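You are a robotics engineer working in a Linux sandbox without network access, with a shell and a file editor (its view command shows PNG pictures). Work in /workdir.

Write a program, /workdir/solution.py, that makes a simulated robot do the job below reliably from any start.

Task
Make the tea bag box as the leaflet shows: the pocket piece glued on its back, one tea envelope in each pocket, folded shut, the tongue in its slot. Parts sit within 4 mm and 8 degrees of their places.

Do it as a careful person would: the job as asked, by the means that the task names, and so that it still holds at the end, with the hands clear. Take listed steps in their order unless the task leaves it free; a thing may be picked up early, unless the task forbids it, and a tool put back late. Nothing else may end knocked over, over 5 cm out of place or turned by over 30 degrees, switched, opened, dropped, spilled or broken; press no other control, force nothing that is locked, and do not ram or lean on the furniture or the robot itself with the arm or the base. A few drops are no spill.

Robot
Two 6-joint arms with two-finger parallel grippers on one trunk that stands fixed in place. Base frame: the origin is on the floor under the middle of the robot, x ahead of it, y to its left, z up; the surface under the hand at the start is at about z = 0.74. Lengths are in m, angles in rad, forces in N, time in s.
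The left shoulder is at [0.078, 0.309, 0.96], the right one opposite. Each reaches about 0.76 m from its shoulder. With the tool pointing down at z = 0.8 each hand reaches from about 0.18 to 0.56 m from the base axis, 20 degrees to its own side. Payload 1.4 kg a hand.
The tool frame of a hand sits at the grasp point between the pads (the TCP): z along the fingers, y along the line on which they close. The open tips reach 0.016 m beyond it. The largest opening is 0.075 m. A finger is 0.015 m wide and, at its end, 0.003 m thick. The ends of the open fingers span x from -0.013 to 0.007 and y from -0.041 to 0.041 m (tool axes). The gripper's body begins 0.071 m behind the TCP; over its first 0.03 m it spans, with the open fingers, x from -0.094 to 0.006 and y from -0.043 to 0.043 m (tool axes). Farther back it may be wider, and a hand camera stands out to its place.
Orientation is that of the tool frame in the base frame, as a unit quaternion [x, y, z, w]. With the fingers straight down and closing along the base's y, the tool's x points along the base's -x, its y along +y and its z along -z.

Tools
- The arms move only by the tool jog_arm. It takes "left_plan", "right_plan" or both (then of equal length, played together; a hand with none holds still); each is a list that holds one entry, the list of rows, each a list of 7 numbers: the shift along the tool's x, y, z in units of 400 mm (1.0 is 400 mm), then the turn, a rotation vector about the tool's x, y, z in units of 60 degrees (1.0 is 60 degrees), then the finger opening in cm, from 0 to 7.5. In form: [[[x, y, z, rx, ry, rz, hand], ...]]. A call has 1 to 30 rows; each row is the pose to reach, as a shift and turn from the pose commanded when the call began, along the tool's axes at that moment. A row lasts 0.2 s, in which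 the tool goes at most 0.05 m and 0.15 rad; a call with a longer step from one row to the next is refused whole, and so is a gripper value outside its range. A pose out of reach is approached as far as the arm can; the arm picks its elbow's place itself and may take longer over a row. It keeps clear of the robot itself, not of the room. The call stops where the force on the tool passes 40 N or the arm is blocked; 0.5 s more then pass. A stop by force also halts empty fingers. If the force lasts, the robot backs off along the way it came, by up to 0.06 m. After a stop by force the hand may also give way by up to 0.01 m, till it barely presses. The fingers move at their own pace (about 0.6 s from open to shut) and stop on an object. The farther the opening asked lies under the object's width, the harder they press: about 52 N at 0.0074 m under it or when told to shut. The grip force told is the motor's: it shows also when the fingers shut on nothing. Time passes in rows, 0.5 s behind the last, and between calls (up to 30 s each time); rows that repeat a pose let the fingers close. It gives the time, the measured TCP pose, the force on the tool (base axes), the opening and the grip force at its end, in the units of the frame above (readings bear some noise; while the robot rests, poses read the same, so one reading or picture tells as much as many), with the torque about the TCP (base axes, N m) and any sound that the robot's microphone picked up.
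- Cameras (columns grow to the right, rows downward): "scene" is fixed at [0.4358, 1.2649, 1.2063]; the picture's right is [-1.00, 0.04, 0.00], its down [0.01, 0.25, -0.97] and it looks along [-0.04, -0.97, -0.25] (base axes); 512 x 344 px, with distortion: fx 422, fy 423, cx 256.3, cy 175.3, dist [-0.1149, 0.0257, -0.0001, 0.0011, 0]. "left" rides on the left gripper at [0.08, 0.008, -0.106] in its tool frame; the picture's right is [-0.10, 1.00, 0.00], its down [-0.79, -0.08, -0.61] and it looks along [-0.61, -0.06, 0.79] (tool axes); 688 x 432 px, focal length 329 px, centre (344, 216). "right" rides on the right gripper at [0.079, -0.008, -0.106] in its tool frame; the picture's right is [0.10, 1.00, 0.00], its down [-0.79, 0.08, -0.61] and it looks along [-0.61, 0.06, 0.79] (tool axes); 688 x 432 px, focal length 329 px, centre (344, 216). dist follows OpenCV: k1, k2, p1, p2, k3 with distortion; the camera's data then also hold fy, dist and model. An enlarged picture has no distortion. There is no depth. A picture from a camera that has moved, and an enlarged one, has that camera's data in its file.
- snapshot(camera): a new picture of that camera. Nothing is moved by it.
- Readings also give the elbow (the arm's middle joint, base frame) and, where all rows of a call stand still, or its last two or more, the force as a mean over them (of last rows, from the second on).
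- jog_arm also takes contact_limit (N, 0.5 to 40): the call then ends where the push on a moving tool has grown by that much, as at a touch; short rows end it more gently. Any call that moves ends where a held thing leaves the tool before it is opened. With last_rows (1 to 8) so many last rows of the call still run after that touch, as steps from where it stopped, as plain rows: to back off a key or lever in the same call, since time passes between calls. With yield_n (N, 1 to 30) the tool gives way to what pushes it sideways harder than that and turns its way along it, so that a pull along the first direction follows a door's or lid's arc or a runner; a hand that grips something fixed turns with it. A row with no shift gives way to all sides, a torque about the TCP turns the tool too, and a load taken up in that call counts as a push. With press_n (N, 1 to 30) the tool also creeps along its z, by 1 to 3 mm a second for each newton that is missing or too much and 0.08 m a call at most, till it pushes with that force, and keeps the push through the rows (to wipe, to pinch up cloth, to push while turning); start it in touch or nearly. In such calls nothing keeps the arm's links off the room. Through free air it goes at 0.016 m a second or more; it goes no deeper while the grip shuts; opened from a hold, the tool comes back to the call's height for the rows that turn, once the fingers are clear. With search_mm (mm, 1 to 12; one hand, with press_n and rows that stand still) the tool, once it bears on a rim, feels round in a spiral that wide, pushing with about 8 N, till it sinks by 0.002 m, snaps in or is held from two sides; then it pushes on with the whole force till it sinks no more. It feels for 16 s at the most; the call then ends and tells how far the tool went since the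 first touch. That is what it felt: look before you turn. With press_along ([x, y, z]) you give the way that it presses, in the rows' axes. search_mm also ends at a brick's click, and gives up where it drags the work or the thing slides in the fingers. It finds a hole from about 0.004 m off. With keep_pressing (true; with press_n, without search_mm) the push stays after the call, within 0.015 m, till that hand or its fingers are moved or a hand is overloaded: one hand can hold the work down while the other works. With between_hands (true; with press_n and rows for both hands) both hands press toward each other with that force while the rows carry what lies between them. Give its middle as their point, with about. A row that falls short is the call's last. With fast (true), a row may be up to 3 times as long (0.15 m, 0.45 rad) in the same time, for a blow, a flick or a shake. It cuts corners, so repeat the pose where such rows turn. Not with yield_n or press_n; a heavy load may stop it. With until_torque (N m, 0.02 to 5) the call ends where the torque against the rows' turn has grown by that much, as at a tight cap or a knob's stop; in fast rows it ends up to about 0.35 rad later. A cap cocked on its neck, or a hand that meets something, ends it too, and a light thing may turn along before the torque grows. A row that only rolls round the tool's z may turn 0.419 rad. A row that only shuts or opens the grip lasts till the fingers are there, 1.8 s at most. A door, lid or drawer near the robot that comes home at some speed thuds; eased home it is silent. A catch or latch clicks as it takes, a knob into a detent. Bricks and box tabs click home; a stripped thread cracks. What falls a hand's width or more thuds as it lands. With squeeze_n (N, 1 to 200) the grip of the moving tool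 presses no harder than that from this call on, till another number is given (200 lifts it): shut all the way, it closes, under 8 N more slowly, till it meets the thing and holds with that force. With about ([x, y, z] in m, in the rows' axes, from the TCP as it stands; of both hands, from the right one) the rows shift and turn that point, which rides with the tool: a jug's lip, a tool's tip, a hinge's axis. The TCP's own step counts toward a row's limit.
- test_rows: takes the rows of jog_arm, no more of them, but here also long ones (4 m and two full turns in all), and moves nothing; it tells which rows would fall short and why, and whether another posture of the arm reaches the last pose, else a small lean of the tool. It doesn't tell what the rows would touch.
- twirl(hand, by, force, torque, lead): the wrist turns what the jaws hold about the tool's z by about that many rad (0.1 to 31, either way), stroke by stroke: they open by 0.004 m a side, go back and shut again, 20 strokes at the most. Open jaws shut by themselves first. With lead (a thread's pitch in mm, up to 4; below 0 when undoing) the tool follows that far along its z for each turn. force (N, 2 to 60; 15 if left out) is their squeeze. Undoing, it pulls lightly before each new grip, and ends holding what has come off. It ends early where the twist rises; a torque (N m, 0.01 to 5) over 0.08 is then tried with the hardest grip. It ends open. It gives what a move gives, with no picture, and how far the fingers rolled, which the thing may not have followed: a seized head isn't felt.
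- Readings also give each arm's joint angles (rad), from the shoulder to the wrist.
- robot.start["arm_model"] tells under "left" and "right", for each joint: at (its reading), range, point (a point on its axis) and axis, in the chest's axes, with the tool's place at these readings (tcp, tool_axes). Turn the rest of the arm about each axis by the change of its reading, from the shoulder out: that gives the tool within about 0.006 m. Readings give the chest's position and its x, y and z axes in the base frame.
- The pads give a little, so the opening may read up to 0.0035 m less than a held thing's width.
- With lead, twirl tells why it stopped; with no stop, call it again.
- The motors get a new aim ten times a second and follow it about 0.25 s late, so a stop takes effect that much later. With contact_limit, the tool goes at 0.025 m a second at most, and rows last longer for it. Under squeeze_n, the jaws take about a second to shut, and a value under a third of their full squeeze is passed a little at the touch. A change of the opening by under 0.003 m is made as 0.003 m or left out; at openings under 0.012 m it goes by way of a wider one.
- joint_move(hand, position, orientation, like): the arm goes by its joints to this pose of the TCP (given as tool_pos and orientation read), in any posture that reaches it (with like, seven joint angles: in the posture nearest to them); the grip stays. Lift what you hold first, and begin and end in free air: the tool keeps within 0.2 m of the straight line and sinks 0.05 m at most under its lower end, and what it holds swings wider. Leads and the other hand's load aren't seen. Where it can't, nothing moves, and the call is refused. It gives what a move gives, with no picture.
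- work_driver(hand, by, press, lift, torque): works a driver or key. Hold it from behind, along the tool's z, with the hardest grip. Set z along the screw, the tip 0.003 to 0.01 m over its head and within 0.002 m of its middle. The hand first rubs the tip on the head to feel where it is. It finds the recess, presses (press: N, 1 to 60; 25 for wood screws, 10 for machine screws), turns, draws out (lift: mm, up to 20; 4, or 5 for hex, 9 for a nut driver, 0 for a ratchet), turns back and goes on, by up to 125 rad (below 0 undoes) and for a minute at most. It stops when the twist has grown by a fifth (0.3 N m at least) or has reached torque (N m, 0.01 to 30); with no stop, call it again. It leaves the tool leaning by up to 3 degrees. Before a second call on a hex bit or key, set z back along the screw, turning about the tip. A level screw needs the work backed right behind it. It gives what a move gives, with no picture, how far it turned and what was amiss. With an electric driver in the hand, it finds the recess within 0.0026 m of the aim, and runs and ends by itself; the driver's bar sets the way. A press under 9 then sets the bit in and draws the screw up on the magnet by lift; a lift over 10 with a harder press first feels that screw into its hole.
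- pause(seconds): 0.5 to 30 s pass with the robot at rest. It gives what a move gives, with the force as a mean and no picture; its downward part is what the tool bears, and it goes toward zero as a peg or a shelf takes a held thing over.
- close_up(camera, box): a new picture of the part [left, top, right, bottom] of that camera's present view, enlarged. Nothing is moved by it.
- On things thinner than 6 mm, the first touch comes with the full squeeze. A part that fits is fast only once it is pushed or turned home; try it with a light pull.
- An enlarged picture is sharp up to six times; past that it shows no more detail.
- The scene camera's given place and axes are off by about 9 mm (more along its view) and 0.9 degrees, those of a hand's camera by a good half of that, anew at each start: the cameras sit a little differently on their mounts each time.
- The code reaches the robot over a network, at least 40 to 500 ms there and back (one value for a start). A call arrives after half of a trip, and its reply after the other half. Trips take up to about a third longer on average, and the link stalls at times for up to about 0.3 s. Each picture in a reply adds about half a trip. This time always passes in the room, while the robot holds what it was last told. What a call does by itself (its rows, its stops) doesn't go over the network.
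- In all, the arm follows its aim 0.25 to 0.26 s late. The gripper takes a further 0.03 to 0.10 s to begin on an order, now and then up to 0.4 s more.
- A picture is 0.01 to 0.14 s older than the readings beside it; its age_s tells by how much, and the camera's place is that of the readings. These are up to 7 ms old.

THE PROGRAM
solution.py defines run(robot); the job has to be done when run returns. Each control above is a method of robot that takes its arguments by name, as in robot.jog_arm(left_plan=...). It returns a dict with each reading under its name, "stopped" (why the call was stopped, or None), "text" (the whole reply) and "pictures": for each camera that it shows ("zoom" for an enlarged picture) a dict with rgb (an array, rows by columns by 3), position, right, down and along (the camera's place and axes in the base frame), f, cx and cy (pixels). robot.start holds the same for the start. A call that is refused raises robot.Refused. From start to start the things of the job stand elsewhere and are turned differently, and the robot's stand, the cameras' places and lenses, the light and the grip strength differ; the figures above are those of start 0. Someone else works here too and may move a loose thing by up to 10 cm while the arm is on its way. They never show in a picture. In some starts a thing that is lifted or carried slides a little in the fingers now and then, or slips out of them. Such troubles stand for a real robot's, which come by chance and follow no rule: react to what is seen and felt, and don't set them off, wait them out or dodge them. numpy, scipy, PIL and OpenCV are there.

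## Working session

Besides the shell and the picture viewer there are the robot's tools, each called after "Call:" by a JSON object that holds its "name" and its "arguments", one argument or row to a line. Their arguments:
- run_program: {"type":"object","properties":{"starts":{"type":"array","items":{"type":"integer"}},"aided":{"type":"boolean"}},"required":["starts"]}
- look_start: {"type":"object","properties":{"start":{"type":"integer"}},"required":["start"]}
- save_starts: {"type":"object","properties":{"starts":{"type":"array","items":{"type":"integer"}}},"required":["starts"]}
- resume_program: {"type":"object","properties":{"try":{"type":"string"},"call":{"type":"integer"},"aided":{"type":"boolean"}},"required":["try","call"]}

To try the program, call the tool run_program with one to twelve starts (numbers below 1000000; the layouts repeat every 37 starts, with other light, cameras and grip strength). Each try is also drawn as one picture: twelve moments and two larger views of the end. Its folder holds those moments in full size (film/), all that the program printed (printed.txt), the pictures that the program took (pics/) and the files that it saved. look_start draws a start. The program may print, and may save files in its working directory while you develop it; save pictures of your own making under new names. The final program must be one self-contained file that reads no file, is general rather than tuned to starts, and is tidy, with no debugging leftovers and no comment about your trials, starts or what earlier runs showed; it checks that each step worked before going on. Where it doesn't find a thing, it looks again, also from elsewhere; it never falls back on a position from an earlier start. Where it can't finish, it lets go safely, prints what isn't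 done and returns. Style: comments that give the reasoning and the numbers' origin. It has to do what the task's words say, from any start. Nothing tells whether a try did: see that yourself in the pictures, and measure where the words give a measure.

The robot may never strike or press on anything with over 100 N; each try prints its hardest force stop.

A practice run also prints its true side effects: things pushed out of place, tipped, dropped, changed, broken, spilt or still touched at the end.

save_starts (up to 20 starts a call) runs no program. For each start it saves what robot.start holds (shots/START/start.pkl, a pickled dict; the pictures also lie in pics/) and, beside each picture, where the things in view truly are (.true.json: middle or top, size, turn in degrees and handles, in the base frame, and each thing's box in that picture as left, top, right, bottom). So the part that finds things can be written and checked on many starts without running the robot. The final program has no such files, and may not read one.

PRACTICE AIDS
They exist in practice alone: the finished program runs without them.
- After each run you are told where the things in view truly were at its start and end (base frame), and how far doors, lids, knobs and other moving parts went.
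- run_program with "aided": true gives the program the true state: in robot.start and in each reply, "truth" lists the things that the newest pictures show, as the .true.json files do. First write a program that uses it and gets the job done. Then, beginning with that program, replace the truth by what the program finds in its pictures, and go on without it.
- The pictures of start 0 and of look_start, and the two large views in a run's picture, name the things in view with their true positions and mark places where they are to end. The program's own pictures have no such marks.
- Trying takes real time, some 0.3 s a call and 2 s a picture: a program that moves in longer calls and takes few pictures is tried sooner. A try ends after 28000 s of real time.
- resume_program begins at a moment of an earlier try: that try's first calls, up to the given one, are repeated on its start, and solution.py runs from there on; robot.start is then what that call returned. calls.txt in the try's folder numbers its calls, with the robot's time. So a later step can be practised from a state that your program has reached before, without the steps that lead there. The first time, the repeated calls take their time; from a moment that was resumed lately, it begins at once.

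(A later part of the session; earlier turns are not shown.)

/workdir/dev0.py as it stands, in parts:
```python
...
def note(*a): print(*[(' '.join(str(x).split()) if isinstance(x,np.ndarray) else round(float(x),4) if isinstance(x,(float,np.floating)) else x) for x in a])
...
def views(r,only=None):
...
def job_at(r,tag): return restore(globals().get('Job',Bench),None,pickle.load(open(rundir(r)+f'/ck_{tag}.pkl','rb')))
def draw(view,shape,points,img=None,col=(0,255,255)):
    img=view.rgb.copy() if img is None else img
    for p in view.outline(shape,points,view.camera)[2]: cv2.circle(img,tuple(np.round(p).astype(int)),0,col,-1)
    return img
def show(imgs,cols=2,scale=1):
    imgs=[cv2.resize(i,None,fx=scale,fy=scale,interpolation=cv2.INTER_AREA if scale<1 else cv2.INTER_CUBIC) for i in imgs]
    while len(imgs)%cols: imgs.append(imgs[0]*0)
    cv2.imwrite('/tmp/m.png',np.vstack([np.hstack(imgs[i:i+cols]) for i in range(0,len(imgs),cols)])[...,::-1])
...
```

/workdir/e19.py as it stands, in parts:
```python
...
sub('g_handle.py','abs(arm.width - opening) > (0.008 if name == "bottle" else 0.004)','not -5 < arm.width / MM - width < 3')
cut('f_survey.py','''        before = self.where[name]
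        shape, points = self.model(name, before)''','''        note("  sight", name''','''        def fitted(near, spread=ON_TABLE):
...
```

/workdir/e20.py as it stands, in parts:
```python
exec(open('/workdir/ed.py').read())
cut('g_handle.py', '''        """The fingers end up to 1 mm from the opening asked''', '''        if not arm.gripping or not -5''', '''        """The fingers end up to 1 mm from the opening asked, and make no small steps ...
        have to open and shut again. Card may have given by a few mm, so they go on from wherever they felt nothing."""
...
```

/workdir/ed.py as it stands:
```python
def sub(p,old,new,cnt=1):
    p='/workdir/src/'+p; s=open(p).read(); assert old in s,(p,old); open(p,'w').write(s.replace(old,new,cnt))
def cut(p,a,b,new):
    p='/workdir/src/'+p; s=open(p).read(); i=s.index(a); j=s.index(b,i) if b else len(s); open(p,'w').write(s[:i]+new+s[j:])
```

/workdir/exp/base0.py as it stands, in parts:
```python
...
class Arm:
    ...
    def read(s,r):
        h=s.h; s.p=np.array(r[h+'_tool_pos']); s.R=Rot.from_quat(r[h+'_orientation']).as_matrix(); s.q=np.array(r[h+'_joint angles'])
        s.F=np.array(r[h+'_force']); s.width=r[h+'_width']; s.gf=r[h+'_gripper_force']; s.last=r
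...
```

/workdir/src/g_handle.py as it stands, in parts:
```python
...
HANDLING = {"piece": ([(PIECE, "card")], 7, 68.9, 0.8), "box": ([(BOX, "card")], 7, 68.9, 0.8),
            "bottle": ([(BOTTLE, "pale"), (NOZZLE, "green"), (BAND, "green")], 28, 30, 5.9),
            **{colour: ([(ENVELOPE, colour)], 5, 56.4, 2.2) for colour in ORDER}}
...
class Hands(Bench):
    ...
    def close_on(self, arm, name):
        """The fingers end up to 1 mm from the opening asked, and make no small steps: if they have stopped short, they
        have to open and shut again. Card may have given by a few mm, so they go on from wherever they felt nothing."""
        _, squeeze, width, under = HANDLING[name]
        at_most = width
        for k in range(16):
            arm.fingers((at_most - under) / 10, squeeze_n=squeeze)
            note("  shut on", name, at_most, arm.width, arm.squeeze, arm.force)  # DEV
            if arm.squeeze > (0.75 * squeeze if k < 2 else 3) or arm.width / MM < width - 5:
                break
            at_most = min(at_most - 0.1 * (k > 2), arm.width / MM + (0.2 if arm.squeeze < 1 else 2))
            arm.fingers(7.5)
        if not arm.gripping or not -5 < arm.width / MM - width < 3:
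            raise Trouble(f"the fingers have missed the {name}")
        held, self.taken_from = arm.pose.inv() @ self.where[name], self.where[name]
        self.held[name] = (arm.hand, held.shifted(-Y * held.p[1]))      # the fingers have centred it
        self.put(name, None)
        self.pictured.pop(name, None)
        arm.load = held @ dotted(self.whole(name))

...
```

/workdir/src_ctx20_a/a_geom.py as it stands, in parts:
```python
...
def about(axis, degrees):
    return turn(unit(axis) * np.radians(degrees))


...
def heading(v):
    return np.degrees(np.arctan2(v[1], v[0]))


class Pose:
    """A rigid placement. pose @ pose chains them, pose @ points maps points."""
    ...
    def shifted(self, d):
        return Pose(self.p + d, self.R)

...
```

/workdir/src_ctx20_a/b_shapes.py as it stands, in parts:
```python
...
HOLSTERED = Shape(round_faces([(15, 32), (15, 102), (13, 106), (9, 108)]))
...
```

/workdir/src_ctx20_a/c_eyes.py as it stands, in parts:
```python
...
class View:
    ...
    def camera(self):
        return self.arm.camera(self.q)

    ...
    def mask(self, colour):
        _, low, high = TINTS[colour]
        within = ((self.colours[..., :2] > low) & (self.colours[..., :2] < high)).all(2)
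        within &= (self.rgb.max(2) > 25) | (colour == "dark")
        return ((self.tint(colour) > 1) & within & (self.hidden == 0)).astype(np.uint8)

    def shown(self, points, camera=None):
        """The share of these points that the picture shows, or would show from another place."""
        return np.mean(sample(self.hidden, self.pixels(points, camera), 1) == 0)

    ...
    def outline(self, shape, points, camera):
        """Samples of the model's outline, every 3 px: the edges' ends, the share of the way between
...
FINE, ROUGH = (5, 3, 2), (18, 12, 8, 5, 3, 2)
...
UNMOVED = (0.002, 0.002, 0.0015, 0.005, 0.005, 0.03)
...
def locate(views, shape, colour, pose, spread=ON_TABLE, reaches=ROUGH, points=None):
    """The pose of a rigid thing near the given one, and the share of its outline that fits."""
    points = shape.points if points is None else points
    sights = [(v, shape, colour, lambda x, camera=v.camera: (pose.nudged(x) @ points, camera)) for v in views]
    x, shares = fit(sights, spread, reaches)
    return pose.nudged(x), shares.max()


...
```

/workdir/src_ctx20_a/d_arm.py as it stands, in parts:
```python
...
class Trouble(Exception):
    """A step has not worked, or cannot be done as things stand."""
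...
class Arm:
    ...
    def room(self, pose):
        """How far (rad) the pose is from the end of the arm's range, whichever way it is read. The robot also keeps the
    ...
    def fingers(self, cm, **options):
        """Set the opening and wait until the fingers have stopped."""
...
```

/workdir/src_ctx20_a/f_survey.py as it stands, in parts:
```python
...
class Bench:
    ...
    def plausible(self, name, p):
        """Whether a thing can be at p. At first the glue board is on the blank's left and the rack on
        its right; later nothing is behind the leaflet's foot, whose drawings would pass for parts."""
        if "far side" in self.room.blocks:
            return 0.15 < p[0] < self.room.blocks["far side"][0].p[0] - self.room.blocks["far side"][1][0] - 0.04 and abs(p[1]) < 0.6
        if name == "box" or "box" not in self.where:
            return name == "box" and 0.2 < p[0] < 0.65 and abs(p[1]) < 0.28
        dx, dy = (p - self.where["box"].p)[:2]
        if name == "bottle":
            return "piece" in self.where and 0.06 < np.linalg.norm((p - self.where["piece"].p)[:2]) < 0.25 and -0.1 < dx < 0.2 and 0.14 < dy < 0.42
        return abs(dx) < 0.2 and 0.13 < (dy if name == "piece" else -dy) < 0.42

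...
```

```bash
cd /workdir && cat > e21.py <<'EOF'
exec(open('/workdir/ed.py').read())
cut('g_handle.py', '''        """The fingers end up to 1 mm from the opening asked''', '''        held, self.taken_from''', '''        """The fingers end up to 1 mm from the opening asked, and make no small steps: if they have stopped short, they
        have to open and shut again. If they feel nothing well inside the width, the card has given, by 2.4 mm (measured)."""
        _, squeeze, width, under = HANDLING[name]
        given, short = 0, 0
        while given < 5 and short < 14:
            arm.fingers((width - given - under - np.clip(0.1 * (short - 2), 0, 0.2)) / 10, squeeze_n=squeeze)
            note("  shut on", name, given, arm.width, arm.squeeze, arm.force)  # DEV
            if arm.squeeze > (0.75 * squeeze if short < 2 else 3):
                break
            given, short = (given + 2.4, 0) if arm.squeeze < 1 and arm.width / MM < width - given - 0.55 else (given, short + 1)
            arm.fingers(7.5)
        if not arm.gripping or not -4 < arm.width / MM - width + given < 3:
            raise Trouble(f"the fingers have missed the {name}")
''')
EOF
python3 e21.py; grep -n "bottle" runs/115_start87/out.txt | cut -c1-200 | head -30; cat dev0.py; sed -n '/^def locate(/,/^def /p' src/c_eyes.py
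```

```text
33:#107 t174   ease look at the bottle 2.372
34:#110 t178   sight bottle 0.8809 ([551.2 355.2 760.6] mm, [-0.1  0.  -0. ] deg) [-5.19 2.54 0.56]
60:#169 t249   ease look at the bottle 3.0524
61:#173 t256   sight bottle 0.4456 ([543.1 355.2 760. ] mm, [-0.  0. -5.] deg) [-8.13 0. -0.52]
62:#177 t261   spot left bottle 0.4506 ([ 580.5 -149.3  759.3] mm, [ 0. -0.  3.] deg)
63:#180 t264   spot left bottle 0.4506 ([ 580.5 -149.3  759.3] mm, [ 0. -0.  3.] deg)
64:#183 t268   spot left bottle 0.4506 ([ 580.5 -149.3  759.3] mm, [ 0. -0.  3.] deg)
65:#186 t272   spot left bottle 0.4506 ([ 580.5 -149.3  759.3] mm, [ 0. -0.  3.] deg)
66:#190 t277   spot left bottle 0.4506 ([ 580.5 -149.3  759.3] mm, [ 0. -0.  3.] deg)
67:#190 t277   ease look at the bottle 1.7678
68:#195 t283   spot left bottle 0.4506 ([ 580.5 -149.3  759.3] mm, [ 0. -0.  3.] deg)
69:#195 t283   ease take the bottle 0.15
70:#195 t283 TROUBLE spread the glue no room to take the bottle box=[501.  66. 741.]/134.0/0 piece=[355. 159. 758.]/161.0/0 envelope=[ 582. -160.  782.]/-87.0/90 envelope=[ 403. -171.  782.]/-87.0/90 
72:#209 t304   ease look at the bottle 1.7678
73:#213 t311   sight bottle 0.2075 ([ 575.3 -141.2  760. ] mm, [ 0.  -0.   0.4] deg) [-5.22 8.12 0.7 ]
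74:#217 t316   spot left bottle 0.5257 ([ 581.2 -154.8  759.4] mm, [-0.  -0.   2.7] deg)
75:#221 t320   spot left bottle 0.5257 ([ 581.2 -154.8  759.4] mm, [-0.  -0.   2.7] deg)
76:#224 t324   spot left bottle 0.5257 ([ 581.2 -154.8  759.4] mm, [-0.  -0.   2.7] deg)
77:#227 t328   spot left bottle 0.5257 ([ 581.2 -154.8  759.4] mm, [-0.  -0.   2.7] deg)
78:#231 t332   spot left bottle 0.5257 ([ 581.2 -154.8  759.4] mm, [-0.  -0.   2.7] deg)
79:#231 t332   ease look at the bottle 1.3516
80:#234 t337   spot left bottle 0.5257 ([ 581.2 -154.8  759.4] mm, [-0.  -0.   2.7] deg)
81:#234 t337   ease take the bottle 0.15
82:#234 t337 TROUBLE spread the glue no room to take the bottle box=[501.  66. 741.]/134.0/0 piece=[355. 159. 758.]/161.0/0 envelope=[ 582. -160.  782.]/-87.0/90 envelope=[ 403. -171.  782.]/-87.0/90 
84:#246 t355   ease look at the bottle 1.3516
85:#249 t361   sight bottle 0.1818 ([ 575.2 -141.3  760. ] mm, [ 0.  -0.  17.3] deg) [-5.97 13.54 0.68]
86:#253 t366   spot left bottle 0.5364 ([ 577.5 -151.6  759.5] mm, [ 0.  -0.1  1.8] deg)
87:#256 t369   spot left bottle 0.5364 ([ 577.5 -151.6  759.5] mm, [ 0.  -0.1  1.8] deg)
88:#259 t372   spot left bottle 0.5364 ([ 577.5 -151.6  759.5] mm, [ 0.  -0.1  1.8] deg)
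89:#262 t376   spot left bottle 0.5364 ([ 577.5 -151.6  759.5] mm, [ 0.  -0.1  1.8] deg)
# offline helpers
import pickle,json,glob,sys,os
OFFLINE=1
for f in sorted(glob.glob('/workdir/src/[a-y]_*.py')): exec(compile(open(f).read(),f,'exec'),globals())
_cwd=os.getcwd(); os.chdir('/tmp'); exec(open('/workdir/devkit.py').read()); os.chdir(_cwd)
def note(*a): print(*[(' '.join(str(x).split()) if isinstance(x,np.ndarray) else round(float(x),4) if isinstance(x,(float,np.floating)) else x) for x in a])
class Fake:
    def __init__(s,st): s.start=st
def truth(s):
    T={}
    for f in glob.glob(f'/workdir/shots/{s}/pics/*.true.json'):
        d=json.load(open(f)); d=d['things'] if isinstance(d,dict) else d
        for t in d: T[t['name']+str(np.round(t['centre'][0],2)) if 'envelope' in t['name'] else t['name']]=t
    return T
def pic(f):
    c=json.load(open(f[:-4]+'.json')); c['rgb']=cv2.imread(f)[...,::-1].copy(); return c
def rundir(r): return sorted(glob.glob(f'/workdir/runs/{r}*'),key=len)[0]
def views(r,only=None):
    "call number -> View, with the arm as it was then"
    d=rundir(r); lg=pickle.load(open(d+'/log.pkl','rb')); out={}
    files=sorted((f for f in glob.glob(d+'/pics/*.png') if f.endswith(('left.png','right.png','zoom.png')) and '/000_' not in f),key=lambda f:int(os.path.basename(f).split('_')[0]))
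    poss=np.array([json.load(open(f[:-4]+'.json'))['position'] for f in files]); k=0; last=None
    for v in lg['views']:
        d=np.linalg.norm(poss-v['pos'],axis=1); d[:k]+=1e-6; k=int(np.argmin(d)); f=files[k]; k+=1
        def make(v=v,f=f,whole=None):
            a=Arm.__new__(Arm); a.chain=Chain(lg['model'],v['hand']); vars(a).update(dec(v["arm"])); w=View(a,pic(f),whole); w.truth=v['truth']; w.file=f; return w
        if not v.get('zoom'): last=make
        if only and v['n'] not in only: continue
        out[v['n']]=make(whole=last() if v.get('zoom') else None)
    return out
def job_at(r,tag): return restore(globals().get('Job',Bench),None,pickle.load(open(rundir(r)+f'/ck_{tag}.pkl','rb')))
def draw(view,shape,points,img=None,col=(0,255,255)):
    img=view.rgb.copy() if img is None else img
    for p in view.outline(shape,points,view.camera)[2]: cv2.circle(img,tuple(np.round(p).astype(int)),0,col,-1)
    return img
def show(imgs,cols=2,scale=1):
    imgs=[cv2.resize(i,None,fx=scale,fy=scale,interpolation=cv2.INTER_AREA if scale<1 else cv2.INTER_CUBIC) for i in imgs]
    while len(imgs)%cols: imgs.append(imgs[0]*0)
    cv2.imwrite('/tmp/m.png',np.vstack([np.hstack(imgs[i:i+cols]) for i in range(0,len(imgs),cols)])[...,::-1])
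def fake(s):
    "a job whose things are where they truly are at start s"
    st=pickle.load(open(f'/workdir/shots/{s}/start.pkl','rb')); T=truth(s); job=Job(Fake(st))
    def P(t,z,R=np.eye(3),d=0): return Pose((*t['centre'][:2],z),about(Z,t['yaw']+d)@R)
    job.put('box',P(T['tea bag box'],.7415,d=-90))
    g=T['glue board']; G=P(g,.74,d=90); r=T['sachet board']; K=P(r,.74,d=90)
    job.put('piece',G@Pose(vec(-57.6+18,0,52.5),about(Z,180)@UPRIGHT)); job.put('bottle',Pose(G@vec(85,0,20)))
    for n,u in(('green',90),('purple',0),('yellow',-90)): job.put(n,K@Pose(vec(u,0,42),about(Z,180)@UPRIGHT))
    job.note_boards(); job.edge=(G.p[0]+K.p[0])/2-.205; return job
def locate(views, shape, colour, pose, spread=ON_TABLE, reaches=ROUGH, points=None):
    """The pose of a rigid thing near the given one, and the share of its outline that fits."""
    points = shape.points if points is None else points
    sights = [(v, shape, colour, lambda x, camera=v.camera: (pose.nudged(x) @ points, camera)) for v in views]
    x, shares = fit(sights, spread, reaches)
    return pose.nudged(x), shares.max()


def locate_box(views, pose, angles, spread, slack, reaches=ROUGH):
```

```bash
cd /workdir && cat > t125.py <<'EOF'
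exec(open('dev0.py').read())
V=views('115_start87',[110,173])
job=job_at('115_start87','s2')
print(job.where['bottle'])
ims=[]
for n,v in V.items():
    ims.append(v.rgb); ims.append(np.dstack([v.mask('pale')*255,v.mask('green')*255,v.hidden*120]).astype(np.uint8))
    ims[-2]=draw(v,HOLSTERED,job.where['bottle']@HOLSTERED.points)
show(ims,2,1.1)
EOF
python3 t125.py; sed -n '1,140p' src/c_eyes.py; grep -n "BOTTLE\|HOLSTERED\|BAND\|NOZZLE\|^HOLE" src/b_shapes.py
```

```text
([551.2 355.2 760.6] mm, [-0.1  0.  -0. ] deg)


# ------------------------------------------------------------------------------------------------
# Seeing. Each thing is told from the table by a ratio of colours, which shadows and exposure leave
# alone, and is located by fitting its model's outline to the edges of that ratio.
# ------------------------------------------------------------------------------------------------
# A colour is log(R/G), log(B/G) and -log(G), less the table's. In the first two, card lies near
# (0.14, 0.23) and up to (0.6, 0.1) in its own shade, the envelopes near (-0.6, -0.1), (0, -0.6) and
# (0.1, 0.7), and white near (-0.3, 0.3). For each tint: weights that give 1 about halfway from the
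# table, and bounds on the first two.
TINTS = {"card": ((3.7, 3.7, 0), (-0.03, -1), (2, 0.45)), "green": ((-3, 0, 0), (-2, -0.45), (0, 0.15)),
         "yellow": ((0, -3.3, 0), (-0.3, -2), (0.2, 0)), "purple": ((0, 2.4, 0), (-0.08, 0.47), (0.45, 2)),
         "white": ((-2.7, 2.7, 0), (-2, 0.1), (-0.1, 1)), "pale": ((-1.2, 5.5, 0), (-2, 0.1), (0, 1)),
         "dark": ((0, 0, 1.1), (-2, -2), (2, 2))}
TINTS["face"] = TINTS["card"]       # but its edges are sought where it darkens: the card's cut edges are nearly black


class View:
    """A hand camera's picture with the joint readings and the finger opening that go with it. An enlarged
    picture takes the table's colour from the whole one."""

    def __init__(self, arm, picture, whole=None):
        self.arm, self.q, self.opening = arm, arm.q, arm.width
        self.rgb = np.asarray(picture["rgb"])
        # Pixel centres are whole numbers here; the camera's data count from the picture's corner.
        self.f, self.centre = picture["f"], np.array([picture["cx"], picture["cy"]]) - 0.5
        self.hidden, self.zoom = np.zeros(self.rgb.shape[:2], np.uint8), self.f / whole.f if whole else 1
        for part in (finger_points(1, self.opening), finger_points(-1, self.opening), HAND_BODY):
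            self.hide(part, arm.mount(), 2)
        smooth = cv2.GaussianBlur(self.rgb.astype(np.float32), (0, 0), 0.7) + 8
        logs = np.log(np.dstack([smooth[..., ::2], np.ones_like(self.hidden)]) / smooth[..., 1:2])
        # The table is what lies near (0.28, -0.34).
        wood = logs[(np.abs(logs[..., :2] - (0.32, -0.36)) < (0.12, 0.15)).all(2) & (self.hidden == 0)]
        self.wood = whole.wood if whole else np.median(wood, 0) if len(wood) > 5000 else np.float32((0.28, -0.34, -4.8))
        self.colours = logs - self.wood
        # The same differences without the logarithm: where two colours blur, these mix evenly.
        self.linear = (np.exp(self.colours) - 1) * smooth[..., 1:2]
        self.colours *= 1 + np.clip(smooth[..., 1:2] - 125, 0, 60) / 100        # bright parts are paler

    @property
    def camera(self):
        return self.arm.camera(self.q)

    def hide(self, points, camera=None, margin=0):
        """Leave out what lies behind the convex body with these corners, and a margin (px) round it."""
        camera = camera or self.camera
        points = points[(camera.inv() @ points)[:, 2] > 0.005]
        if len(points) > 2:
            corners = np.clip(self.pixels(points, camera), -20000, 20000).astype(np.int32)
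            cv2.fillConvexPoly(self.hidden, cv2.convexHull(corners), 1)
            cv2.polylines(self.hidden, [cv2.convexHull(corners)], True, 1, round(2 * margin * self.zoom) + 1)

    def pixels(self, points, camera=None):
        d = (camera or self.camera).inv() @ points
        return self.centre + self.f * d[..., :2] / np.maximum(d[..., 2:], 0.002)

    def rays(self, pixels):
        d = (np.asarray(pixels, float) - self.centre) / self.f
        return np.concatenate([d, np.ones_like(d[..., :1])], -1) @ self.camera.R.T

    def on_level(self, pixels, z):
        """Where the lines of sight through these pixels meet a height."""
        rays, eye = self.rays(pixels), self.camera.p
        return eye + rays * (z - eye[2]) / np.minimum(rays[..., 2:], -0.02)

    def tint(self, colour):
        return self.colours @ np.float32(TINTS[colour][0])

    def mask(self, colour):
        _, low, high = TINTS[colour]
        within = ((self.colours[..., :2] > low) & (self.colours[..., :2] < high)).all(2)
        within &= (self.rgb.max(2) > 25) | (colour == "dark")
        return ((self.tint(colour) > 1) & within & (self.hidden == 0)).astype(np.uint8)

    def shown(self, points, camera=None):
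        """The share of these points that the picture shows, or would show from another place."""
        return np.mean(sample(self.hidden, self.pixels(points, camera), 1) == 0)

    def silhouette(self, shape, points, camera=None, scale=1.0):
        corners = (np.clip(self.pixels(points, camera), -20000, 20000) + 0.5) * scale - 0.5
        corners = np.round(corners * 16).astype(np.int32)
        image = np.zeros([round(n * scale) for n in self.hidden.shape], np.uint8)
        for face in shape.faces:
            cv2.fillConvexPoly(image, corners[face], 1, cv2.LINE_8, 4)
        return image

    def without(self, shape, points, camera=None):
        """The same view with a thing left out, and 2 px round it."""
        view, margin = copy.copy(self), np.ones((round(4 * self.zoom) + 3,) * 2, np.uint8)
        view.hidden = self.hidden | cv2.dilate(self.silhouette(shape, points, camera), margin)
        return view

    def outline(self, shape, points, camera):
        """Samples of the model's outline, every 3 px: the edges' ends, the share of the way between
        them, the pixels and the outward normals."""
        ends = shape.edges[np.all((camera.inv() @ points)[shape.edges, 2] > 0.02, axis=1)]
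        a, b = self.pixels(points, camera)[ends].transpose(1, 0, 2)
        length = np.linalg.norm(b - a, axis=1)
        counts = np.clip(np.round(length / 3), 0, 300).astype(int)
        which = np.repeat(np.arange(len(ends)), counts)
        share = (np.arange(len(which)) - np.repeat(np.cumsum(counts) - counts, counts) + 0.5) / counts[which]
        ends, normals = ends[which], (b - a)[which, ::-1] * (1, -1) / length[which, None]
        pixels = self.pixels(along(points, ends, share), camera)
        keep = sample(self.hidden, pixels, 1) == 0
        ends, share, pixels, normals = ends[keep], share[keep], pixels[keep], normals[keep]
        # Drawn three times as large, the silhouette tells to half a pixel which edges bound it.
        drawn = self.silhouette(shape, points, camera, 3.0)
        left, right = (sample(drawn, (pixels + s * normals + 0.5) * 3 - 0.5, 1) for s in (0.5, -0.5))
        keep = np.nonzero(left != right)[0]
        keep = keep[np.unique(np.round(pixels[keep] / 2.5), axis=0, return_index=True)[1]]
        return ends[keep], share[keep], pixels[keep], normals[keep] * np.where(left[keep] > 0, -1, 1)[:, None]

    def edges(self, colour, pixels, normals, reach):
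        """How far along each normal the colour falls off most steeply; nan where it doesn't."""
        steps = np.arange(-reach - 4, reach + 4.1, 0.5)
        line, rows = pixels[:, None] + steps[:, None] * normals[:, None], np.arange(len(pixels))
        linear = self.linear @ np.float32(TINTS[colour][0]) * np.exp(self.wood[2])
        fall, even = (-2 * gaussian_filter1d(map_coordinates(image, [line[..., 1], line[..., 0]], order=1, mode="nearest"),
                                             1.6, axis=1, order=1)
                      for image in (linear if colour == "face" else np.minimum(self.tint(colour), 2.2), linear))
        fall[cv2.dilate(sample(self.hidden, line, 1), np.ones((1, 7), np.uint8)) > 0] = 0
        best = 8 + np.argmax((fall * (1 - 0.5 * (steps / (reach + 3)) ** 2))[:, 8:-8], axis=1)
        found = (fall[rows, best] > 0.15) & (fall[rows, best - 1] > 0) & (fall[rows, best + 1] > 0)
        # In the ratios a dark thing seems a pixel smaller all round; the linear colours put that right.
        best += np.argmax(even[rows[:, None], best[:, None] + np.arange(-3, 4)], axis=1) - 3
        a, b, c = (even[rows, best + k] for k in (-1, 0, 1))
        return np.where(found, steps[best] + np.clip(0.25 * (a - c) / np.minimum(a - 2 * b + c, -1e-9), -0.5, 0.5), np.nan)


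def fingertips(views):
    """The pixels of the two fingers' apexes (left one first) in pictures taken with one opening. They
    are the topmost points of what is dark in nearly all of them, within 22 px of their given place."""
    red = np.percentile([view.rgb[..., 0] for view in views], 70, axis=0).astype(np.float32)
    red, tips = cv2.GaussianBlur(cv2.resize(red, None, fx=4, fy=4, interpolation=cv2.INTER_CUBIC), (0, 0), 2), []
    for side in (-1, 1):
        guess = views[0].pixels(apex(side, views[0].opening), views[0].arm.given_mount)
        x0, y0 = np.round(4 * (guess - (34, 40))).astype(int)
        patch = red[y0:y0 + 4 * 86, x0:x0 + 4 * 68]
        dark, light = np.percentile(patch, 2), np.median(patch[:40])
        _, labels, stats, _ = cv2.connectedComponentsWithStats((patch < (dark + light) / 2).astype(np.uint8))
104:HOLSTERED = Shape(round_faces([(15, 32), (15, 102), (13, 106), (9, 108)]))
105:BOTTLE = Shape(round_faces([(13, 30.5), (14.9, 32.5), (14.9, 102), (13, 106), (9, 108)]))
106:NOZZLE = Shape(round_faces([(0.8, 0), (3, 21.8), (8, 21.9), (8, 25)]))
107:BAND = Shape(round_faces([(14.9, 83.1), (14.9, 94)])[9:17])         # the green band's side toward -x
108:HOLE = Shape(round_faces([(9.3, 29.9), (9.3, 30)]))                 # the holder's, in the same frame
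```

View /tmp/m.png

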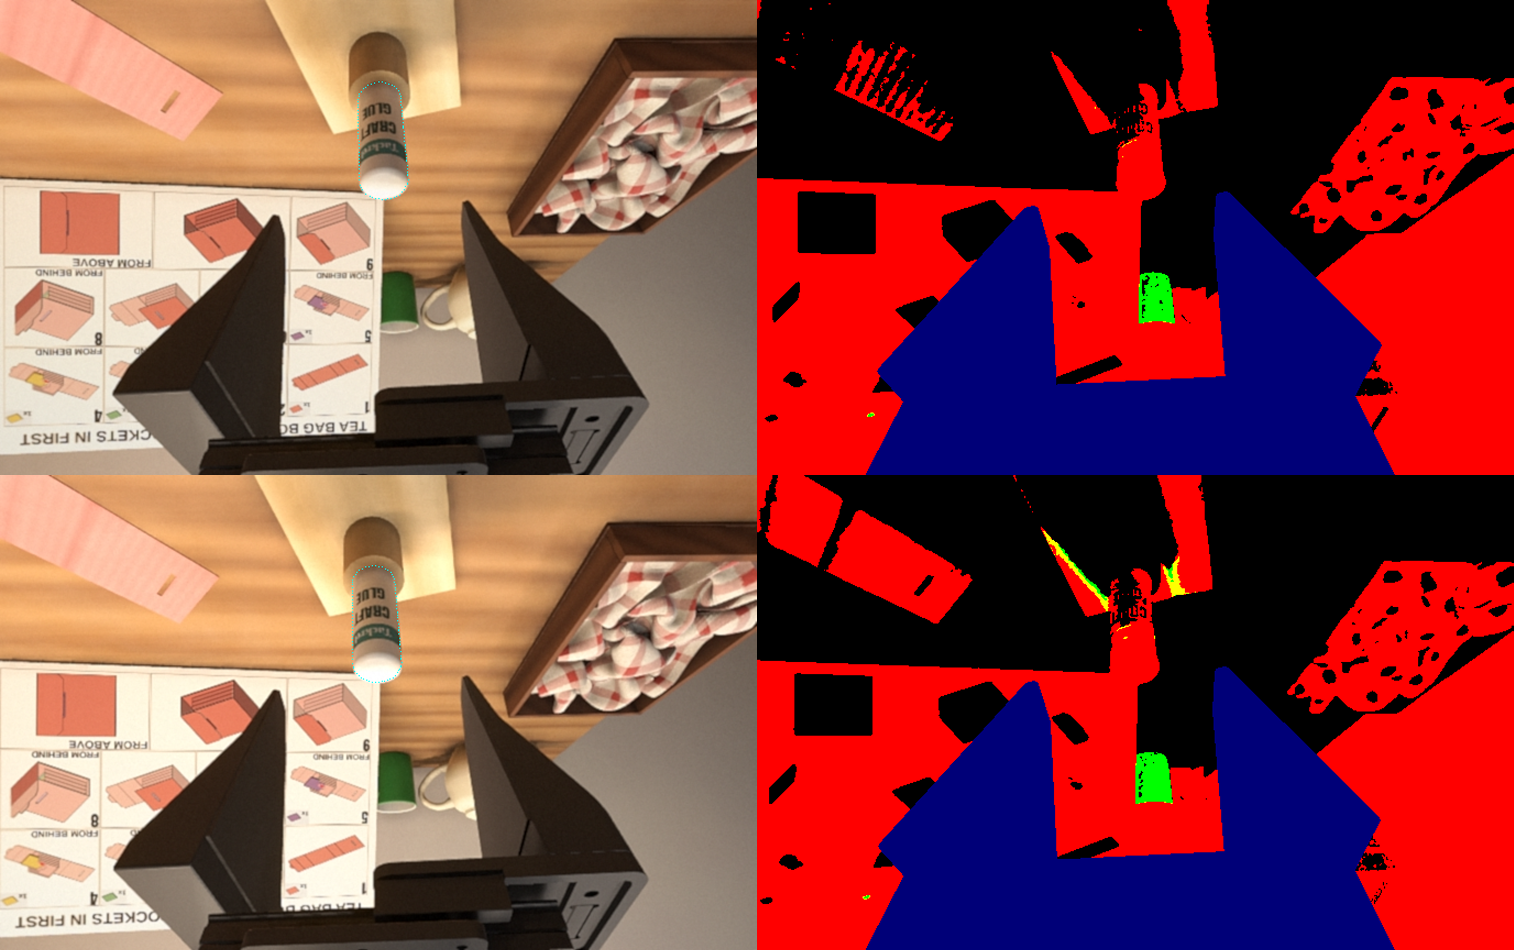

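```bash
cd /workdir && sed -n '/^def fit(/,/^def locate(/p' src/c_eyes.py; grep -n "^ROUGH\|^FINE\|^UNMOVED\|^ON_TABLE\|^ROUGHLY" src/*.py; cat > t126.py <<'EOF'
exec(open('dev0.py').read())
import re
for run in sorted(glob.glob('runs/115_*'))+sorted(glob.glob('runs/106_*')):
    r=run.split('/')[1]; L=[l for l in open(run+'/out.txt') if 'sight bottle' in l]
    ns=[int(l.split()[0][1:]) for l in L][:5]; V=views(r,ns)
    for l in L[:5]:
        n=int(l.split()[0][1:])
        if n not in V: continue
        v=V[n]; nums=[float(x) for x in re.findall(r'-?\d+\.?\d*',l.split('(')[1])]
        p=Pose(np.array(nums[:3])*MM); o=[]
        for d in ((0,0,0),(0,20,0),(30,-15,0)):
            q=p.shifted(vec(*d)); S=(1e-3,)*2+(1e-4,)+(1e-3,)*3
            o.append([locate([v],HOLSTERED,'pale',q,S,FINE)[1],locate([v],HOLSTERED,'dark',q,S,FINE)[1],locate([v],BAND,'green',Pose(q.p,about(Z,heading(q.p-v.camera.p))),UNMOVED,FINE)[1]])
        print(r,n,l.split()[4],*[np.array(x) for x in o])
EOF
timeout 500 python3 t126.py | awk '$3<0.85'
```

```text
def fit(sights, spread, reaches, extra=None, x=None):
    """Fit parameters x (zero at first, with these standard deviations) to outlines in pictures.
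    sights lists (view, shape, colour, place), where place(x) gives the shape's points and the
    camera. Edges are sought within each reach (px) in turn. extra(x) may add more residuals.
    Returns x and, for each sight, the share of its outline that has an edge within 1.5 px."""
    spread = np.asarray(spread, float)
    x = np.zeros(len(spread)) if x is None else x
    for reach in reaches:
        matches, totals = [], []
        for view, shape, colour, place in sights:
            ends, share, pixels, normals = view.outline(shape, *place(x))
            offset = view.edges(colour, pixels, normals, reach) if len(ends) else np.zeros(0)
            ok = np.isfinite(offset)
            matches.append((ends[ok], share[ok], pixels[ok] + normals[ok] * offset[ok, None], normals[ok]))
            totals.append(len(ends))

        def misses(x):
            result = []
            for (view, _, _, place), (ends, share, found, normals) in zip(sights, matches):
                points, camera = place(x)
                result.append(np.sum((view.pixels(along(points, ends, share), camera) - found) * normals, 1))
            return result

        def residuals(x):
            return np.concatenate(misses(x) + [x / spread] + ([extra(x)] if extra else []))

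        count, r = sum(len(m[0]) for m in matches), residuals(x)
        slopes = np.array([(residuals(x + step) - r) * 100 for step in np.diag(spread / 100)]).T
        # Least squares on the linear model, reweighted so that stray edges lose their say.
        change, weights = np.zeros(len(x)), np.ones(len(r))
        for scale in np.geomspace(reach, max(0.5, reach / 8), 6):
            weights[:count] = 1 / np.sqrt(1 + ((r + slopes @ change)[:count] / scale) ** 2) / max(1, reach / 4)
            change = np.linalg.lstsq(slopes * weights[:, None], -r * weights, rcond=None)[0]
        x = x + change * spread
    return x, np.array([np.sum(np.abs(m) < 1.5) / max(total, 25) for m, total in zip(misses(x), totals)])


FINE, ROUGH = (5, 3, 2), (18, 12, 8, 5, 3, 2)
# What is left open for a thing on the table: the arm's own error in height and tilt is small.
ON_TABLE = (0.02, 0.02, 0.0008, 0.005, 0.005, 0.3)
UNMOVED = (0.002, 0.002, 0.0015, 0.005, 0.005, 0.03)
ROUGHLY_ON_TABLE = (0.03, 0.03, 0.004, 0.02, 0.02, 0.3)


def locate(views, shape, colour, pose, spread=ON_TABLE, reaches=ROUGH, points=None):
src/c_eyes.py:203:FINE, ROUGH = (5, 3, 2), (18, 12, 8, 5, 3, 2)
src/c_eyes.py:205:ON_TABLE = (0.02, 0.02, 0.0008, 0.005, 0.005, 0.3)
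src/c_eyes.py:206:UNMOVED = (0.002, 0.002, 0.0015, 0.005, 0.005, 0.03)
src/c_eyes.py:207:ROUGHLY_ON_TABLE = (0.03, 0.03, 0.004, 0.02, 0.02, 0.3)
115_start72 163 0.7872 [0.48 0.43 0.92] [0.08 0.05 0.06] [0.19 0.15 0.  ]
115_start72 171 0.701 [0.41 0.49 0.91] [0.05 0.08 0.07] [0.18 0.25 0.04]
115_start72 252 0.7232 [0.42 0.36 0.92] [0.07 0.06 0.1 ] [0.18 0.2  0.05]
115_start82 108 0.8083 [0.63 0.24 0.53] [0.   0.   0.05] [0.03 0.   0.11]
115_start82 155 0.8357 [0.64 0.2  0.59] [0.   0.   0.03] [0.04 0.   0.11]
115_start83 120 0.8322 [0.63 0.24 0.62] [0.02 0.02 0.11] [0.02 0.04 0.14]
115_start87 173 0.4456 [0.41 0.1  0.11] [0.01 0.   0.1 ] [0.01 0.01 0.  ]
115_start87 213 0.2075 [0.2  0.23 0.  ] [0.09 0.   0.  ] [0.06 0.   0.  ]
115_start87 249 0.1818 [0.21 0.22 0.  ] [0.11 0.   0.  ] [0.02 0.   0.  ]
115_start87 286 0.2243 [0.22 0.24 0.  ] [0.09 0.01 0.  ] [0.08 0.   0.  ]
115_start88 110 0.8488 [0.62 0.2  0.59] [0.06 0.05 0.08] [0.   0.01 0.15]
106_start35 109 0.5783 [0.55 0.17 0.58] [0.01 0.   0.03] [0.17 0.01 0.  ]
106_start35 154 0.5783 [0.59 0.2  0.58] [0.01 0.   0.03] [0.14 0.09 0.06]
106_start35 157 0.4918 [0.52 0.35 0.9 ] [0.08 0.04 0.04] [0.15 0.06 0.02]
106_start35 173 0.5357 [0.54 0.17 0.43] [0.   0.   0.05] [0.1  0.09 0.06]
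106_start35 177 0.4878 [0.46 0.38 0.9 ] [0.06 0.03 0.08] [0.14 0.07 0.02]
106_start42 129 0.8065 [0.81 0.26 0.84] [0.05 0.1  0.03] [0.01 0.07 0.06]
106_start42 183 0.7732 [0.76 0.22 0.84] [0.01 0.07 0.08] [0.   0.03 0.03]
106_start42 191 0.7769 [0.73 0.2  0.9 ] [0.09 0.07 0.05] [0.07 0.07 0.  ]
106_start72 105 0.7882 [0.8  0.22 0.67] [0.   0.   0.03] [0.18 0.15 0.14]
106_start72 149 0.7901 [0.78 0.21 0.56] [0.   0.   0.05] [0.22 0.12 0.14]
106_start72 153 0.4634 [0.44 0.39 0.92] [0.06 0.05 0.08] [0.22 0.17 0.  ]
106_start72 171 0.7073 [0.7  0.25 0.69] [0.   0.01 0.03] [0.16 0.13 0.14]
106_start72 175 0.4737 [0.44 0.34 0.9 ] [0.08 0.05 0.12] [0.22 0.18 0.02]
106_start74 378 0.6951 [0.71 0.14 0.6 ] [0.05 0.06 0.  ] [0.   0.01 0.11]
106_start74 389 0.8102 [0.76 0.31 0.91] [0.08 0.08 0.04] [0.04 0.08 0.  ]
106_start74 491 0.8438 [0.88 0.22 0.8 ] [0.1  0.09 0.04] [0.06 0.05 0.  ]
106_start75 114 0.6951 [0.7  0.2  0.55] [0.05 0.05 0.03] [0.01 0.   0.14]
106_start75 149 0.7683 [0.78 0.16 0.47] [0.06 0.05 0.05] [0.01 0.   0.14]
106_start75 161 0.7786 [0.79 0.31 0.96] [0.09 0.08 0.05] [0.06 0.04 0.  ]
106_start75 170 0.7823 [0.77 0.28 0.91] [0.09 0.08 0.02] [0.06 0.06 0.  ]
106_start76 101 0.675 [0.66 0.29 0.54] [0.06 0.06 0.08] [0.02 0.04 0.  ]
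106_start76 151 0.75 [0.73 0.27 0.68] [0.04 0.06 0.06] [0.08 0.02 0.08]
106_start76 154 0.7913 [0.8  0.26 0.76] [0.13 0.1  0.08] [0.06 0.06 0.  ]
106_start76 158 0.6772 [0.67 0.34 0.76] [0.14 0.11 0.09] [0.09 0.07 0.  ]
106_start76 271 0.7638 [0.8  0.28 0.8 ] [0.11 0.09 0.04] [0.07 0.07 0.  ]
106_start78 107 0.5882 [0.64 0.2  0.63] [0.02 0.   0.  ] [0.01 0.   0.03]
106_start78 168 0.5 [0.53 0.21 0.64] [0.02 0.01 0.  ] [0. 0. 0.]
106_start78 172 0.669 [0.66 0.26 0.93] [0.06 0.1  0.05] [0.   0.07 0.  ]
106_start78 180 0.64 [0.65 0.26 0.93] [0.06 0.09 0.07] [0.02 0.08 0.  ]
106_start78 276 0.6667 [0.63 0.28 0.93] [0.04 0.09 0.05] [0.   0.08 0.  ]
106_start79 126 0.8404 [0.86 0.27 0.83] [0.02 0.09 0.05] [0.   0.04 0.06]
106_start79 176 0.8085 [0.8  0.26 0.79] [0.   0.08 0.02] [0.01 0.06 0.06]
106_start79 181 0.7459 [0.75 0.26 0.92] [0.06 0.08 0.06] [0.04 0.07 0.  ]
106_start79 189 0.7344 [0.73 0.23 0.95] [0.05 0.08 0.05] [0.03 0.07 0.  ]
106_start79 289 0.8217 [0.79 0.26 0.94] [0.07 0.07 0.08] [0.05 0.07 0.  ]
106_start80 171 0.8222 [0.85 0.19 0.78] [0.03 0.07 0.07] [0.03 0.04 0.  ]
106_start80 183 0.6204 [0.61 0.19 0.92] [0.07 0.08 0.08] [0.08 0.04 0.  ]
106_start80 192 0.7068 [0.7  0.18 0.9 ] [0.09 0.08 0.1 ] [0.1  0.06 0.  ]
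106_start81 150 0.8481 [0.85 0.23 0.53] [0.02 0.05 0.08] [0.06 0.02 0.14]
106_start81 159 0.7462 [0.76 0.23 0.9 ] [0.08 0.07 0.05] [0.05 0.08 0.  ]
106_start81 253 0.8226 [0.79 0.2  0.9 ] [0.09 0.09 0.1 ] [0.06 0.08 0.  ]
```

```bash
cd /workdir && cat > e22.py <<'EOF'
exec(open('/workdir/ed.py').read())
sub('f_survey.py','''        if "far side" in self.room.blocks:
            return 0.15''','''        if name in ("bottle", "hole") and "holder" in self.room.blocks:
            return np.linalg.norm((p - self.room.blocks["holder"][0].p)[:2]) < 0.13
        if "far side" in self.room.blocks:
            return 0.15''')
EOF
python3 e22.py; grep -n "sight box\|TROUBLE\|across\|blank \|spot.*box\|DONE\|calibrated" runs/115_start84/out.txt | cut -c1-215 | sed -n '1,60p'
```

```text
1:#5 t4   spot left box 1.0 ([528.7 110.9 747.3] mm, [ 0.6 -1.3 -5.6] deg)
28:#109 t191 calibrated ([520.3 105.2 741.5] mm, [ 0.   0.  -6.9] deg) [0.64 0.88 1.19] [ 0. 0.03 0.11 -0.05] [-0. 0.04 0.24 0.02]
46:#131 t229 DONE find the things box=[523. 105. 741.]/83.0/0 piece=[490. 435. 792.]/-116.0/90 envelope=[ 625. -125.  782.]/-87.0/90 envelope=[ 446. -135.  782.]/-87.0/90 envelope=[ 536. -130.  782.]/-87.0/90 glue=[
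57:#165 t276 DONE lay the pocket piece ready box=[523. 105. 741.]/83.0/0 piece=[394. 238. 758.]/-20.0/0 envelope=[ 625. -125.  782.]/-87.0/90 envelope=[ 446. -135.  782.]/-87.0/90 envelope=[ 536. -130.  782.]/-87.0/
69:#209 t326   sight box 0.9829 ([521.2 106.1 742.3] mm, [ 0.  -0.1 -6.8] deg) [0.89 0.85 0.78]
81:#243 t364   sight box 0.9851 ([521.9 106.4 741.9] mm, [ 0.  -0.2 -6.9] deg) [ 0.66 0.27 -0.42]
96:#309 t438   sight box 0.9788 ([521.3 106.5 741.5] mm, [-0.  -0.1 -6.8] deg) [-0.53 0.19 -0.32]
99:#309 t438 DONE spread the glue box=[523. 105. 741.]/83.0/0 piece=[394. 238. 758.]/-20.0/0 envelope=[ 625. -125.  782.]/-87.0/90 envelope=[ 446. -135.  782.]/-87.0/90 envelope=[ 536. -130.  782.]/-87.0/90 glue=[61
108:#336 t472   sight box 0.8 ([461.4 112.5 740.9] mm, [ 0.   0.  -7.9] deg) [-59.93 5.93 -0.61]
109:#341 t477   sight box 0.9841 ([520.8 104.7 742. ] mm, [ 0.  -0.3 -7. ] deg) [59.43 -7.8 1.02]
110:#345 t481   sight box 0.72 ([461.6 114.1 741.4] mm, [ 0.   0.  -7.4] deg) [-59.29 9.39 -0.55]
111:#349 t485   sight box 0.9683 ([520.7 104.6 741.8] mm, [ 0.  -0.3 -7. ] deg) [59.15 -9.42 0.42]
113:#353 t491   blank 1.0 [-0.16 0.15 -0.14]
114:#359 t494   across 0.9971 0.6095 [-61.87 1.83 27.25] [-0.27 2.37] 0.1713 [-0.72 -0.75] [ 0.01 -0.16] cam [ 21.01 -283.71 220.31]
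116:#371 t515   spot right box 0.8165 ([522.7 103.3 740.5] mm, [-0.3 -0.  -7. ] deg)
128:#407 t563   sight box 0.52 ([493.2 108.4 741.1] mm, [ 0.  -0.  -7.5] deg) [-29.57 5.05 0.62]
129:#411 t567   sight box 0.9808 ([521.5 104.6 741.8] mm, [ 0.  -0.3 -7.1] deg) [28.39 -3.78 0.73]
130:#415 t571   sight box 0.48 ([492.  110.2 741.1] mm, [ 0.  -0.  -7.2] deg) [-29.51 5.64 -0.68]
131:#415 t571 TROUBLE set the pocket piece on the back the box is not where it was box=[523. 105. 741.]/83.0/0 piece=[523. 102. 788.]/83.0/1 envelope=[ 625. -125.  782.]/-87.0/90 envelope=[ 446. -135.  782.]/-87.0/9
132:#427 t589   spot right box 0.8301 ([522.5 104.6 741.1] mm, [-0.2  0.1 -6.9] deg)
146:#468 t647   sight box 0.9829 ([522.4 106.1 741.9] mm, [-0.  -0.  -6.7] deg) [-0.03 1.44 0.75]
156:#493 t676   sight box 0.9444 ([522.5 106.2 742.2] mm, [ 0.  -0.  -6.7] deg) [0.06 0.11 0.31]
170:#557 t749   sight box 0.9795 ([521.6 105.7 741.4] mm, [-0.  -0.1 -6.9] deg) [-0.92 -0.55 -0.74]
181:#584 t783   sight box 0.4 ([491.7 108.3 741.2] mm, [ 0.  -0.  -7.7] deg) [-29.89 2.65 -0.22]
182:#584 t783 TROUBLE set the pocket piece on the back the box is not where it was box=[523. 105. 741.]/83.0/0 piece=[523. 106. 787.]/83.0/1 envelope=[ 625. -125.  782.]/-87.0/90 envelope=[ 446. -135.  782.]/-87.0/9
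183:#595 t800   spot right box 0.8299 ([523.6 103.9 740.3] mm, [-0.3 -0.2 -7.1] deg)
197:#643 t862   sight box 0.72 ([464.1 112.2 741.1] mm, [ 0.   0.  -7.7] deg) [-59.52 8.29 0.78]
198:#647 t866   sight box 0.9841 ([520.9 104.5 742. ] mm, [-0.  -0.3 -7. ] deg) [56.88 -7.71 0.87]
199:#651 t870   sight box 0.68 ([461.4 114.1 740.9] mm, [ 0.   0.  -6.3] deg) [-59.56 9.6 -1.12]
200:#655 t875   sight box 1.0 ([520.8 104.9 742. ] mm, [ 0.  -0.3 -6.9] deg) [59.37 -9.21 1.17]
202:#659 t880   blank 1.0 [-0.2 0.09 -0.16]
203:#665 t884   across 1.0 0.6243 [-61.45 2.78 25.49] [-0.11 3.41] -0.0371 [-0.79 -0.85] [-0.19 0.18] cam [ 25.33 -285.11 220.07]
205:#676 t904   spot right box 0.8301 ([523.8 104.  740.7] mm, [-0.3 -0.3 -7.1] deg)
219:#717 t963   sight box 0.9926 ([523.  105.9 741.9] mm, [-0.1 -0.  -6.9] deg) [-0.78 1.97 1.13]
230:#746 t996   sight box 0.9915 ([522.3 106.1 741.9] mm, [-0.   0.1 -6.8] deg) [-0.7 0.21 -0. ]
249:#832 t1089   sight box 0.974 ([521.1 106.1 741.5] mm, [-0.  -0.1 -6.9] deg) [-1.16 -0.08 -0.32]
259:#857 t1119   sight box 0.76 ([461.2 112.4 740.9] mm, [ 0.   0.  -7.6] deg) [-59.86 6.35 -0.59]
260:#860 t1122   sight box 0.9844 ([519.9 104.7 742.1] mm, [-0.  -0.3 -7. ] deg) [58.63 -7.68 1.1 ]
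261:#864 t1126   sight box 0.76 ([460.4 114.6 740.9] mm, [ 0.   0.  -7.2] deg) [-59.44 9.89 -1.11]
262:#867 t1129   sight box 0.9683 ([520.8 104.8 741.9] mm, [-0.  -0.3 -6.9] deg) [60.38 -9.87 0.96]
264:#871 t1135   blank 0.9963 [-0.23 0.07 -0.02]
265:#877 t1138   across 1.0 0.5918 [-59.87 3.23 24.92] [-1.38 2.24] 1.746 [0.44 0.23] [-2.08 -0.11] cam [ 23. -286.69 218.9 ]
```

```bash
cd /workdir && cat > t127.py <<'EOF'
exec(open('dev0.py').read())
V=views('115_start84',[336,341])
job=job_at('115_start84','s3'); box=job.where['box']
ims=[]
for n,v in V.items():
    print(n,v.shown(box@BLANK.points),len(v.outline(BLANK,box@BLANK.points,v.camera)[0]))
    ims.append(draw(v,BLANK,box@BLANK.points))
show(ims,2,1.1)
EOF
python3 t127.py
```

```text
336 0.2857142857142857 204
341 0.6428571428571429 207
```

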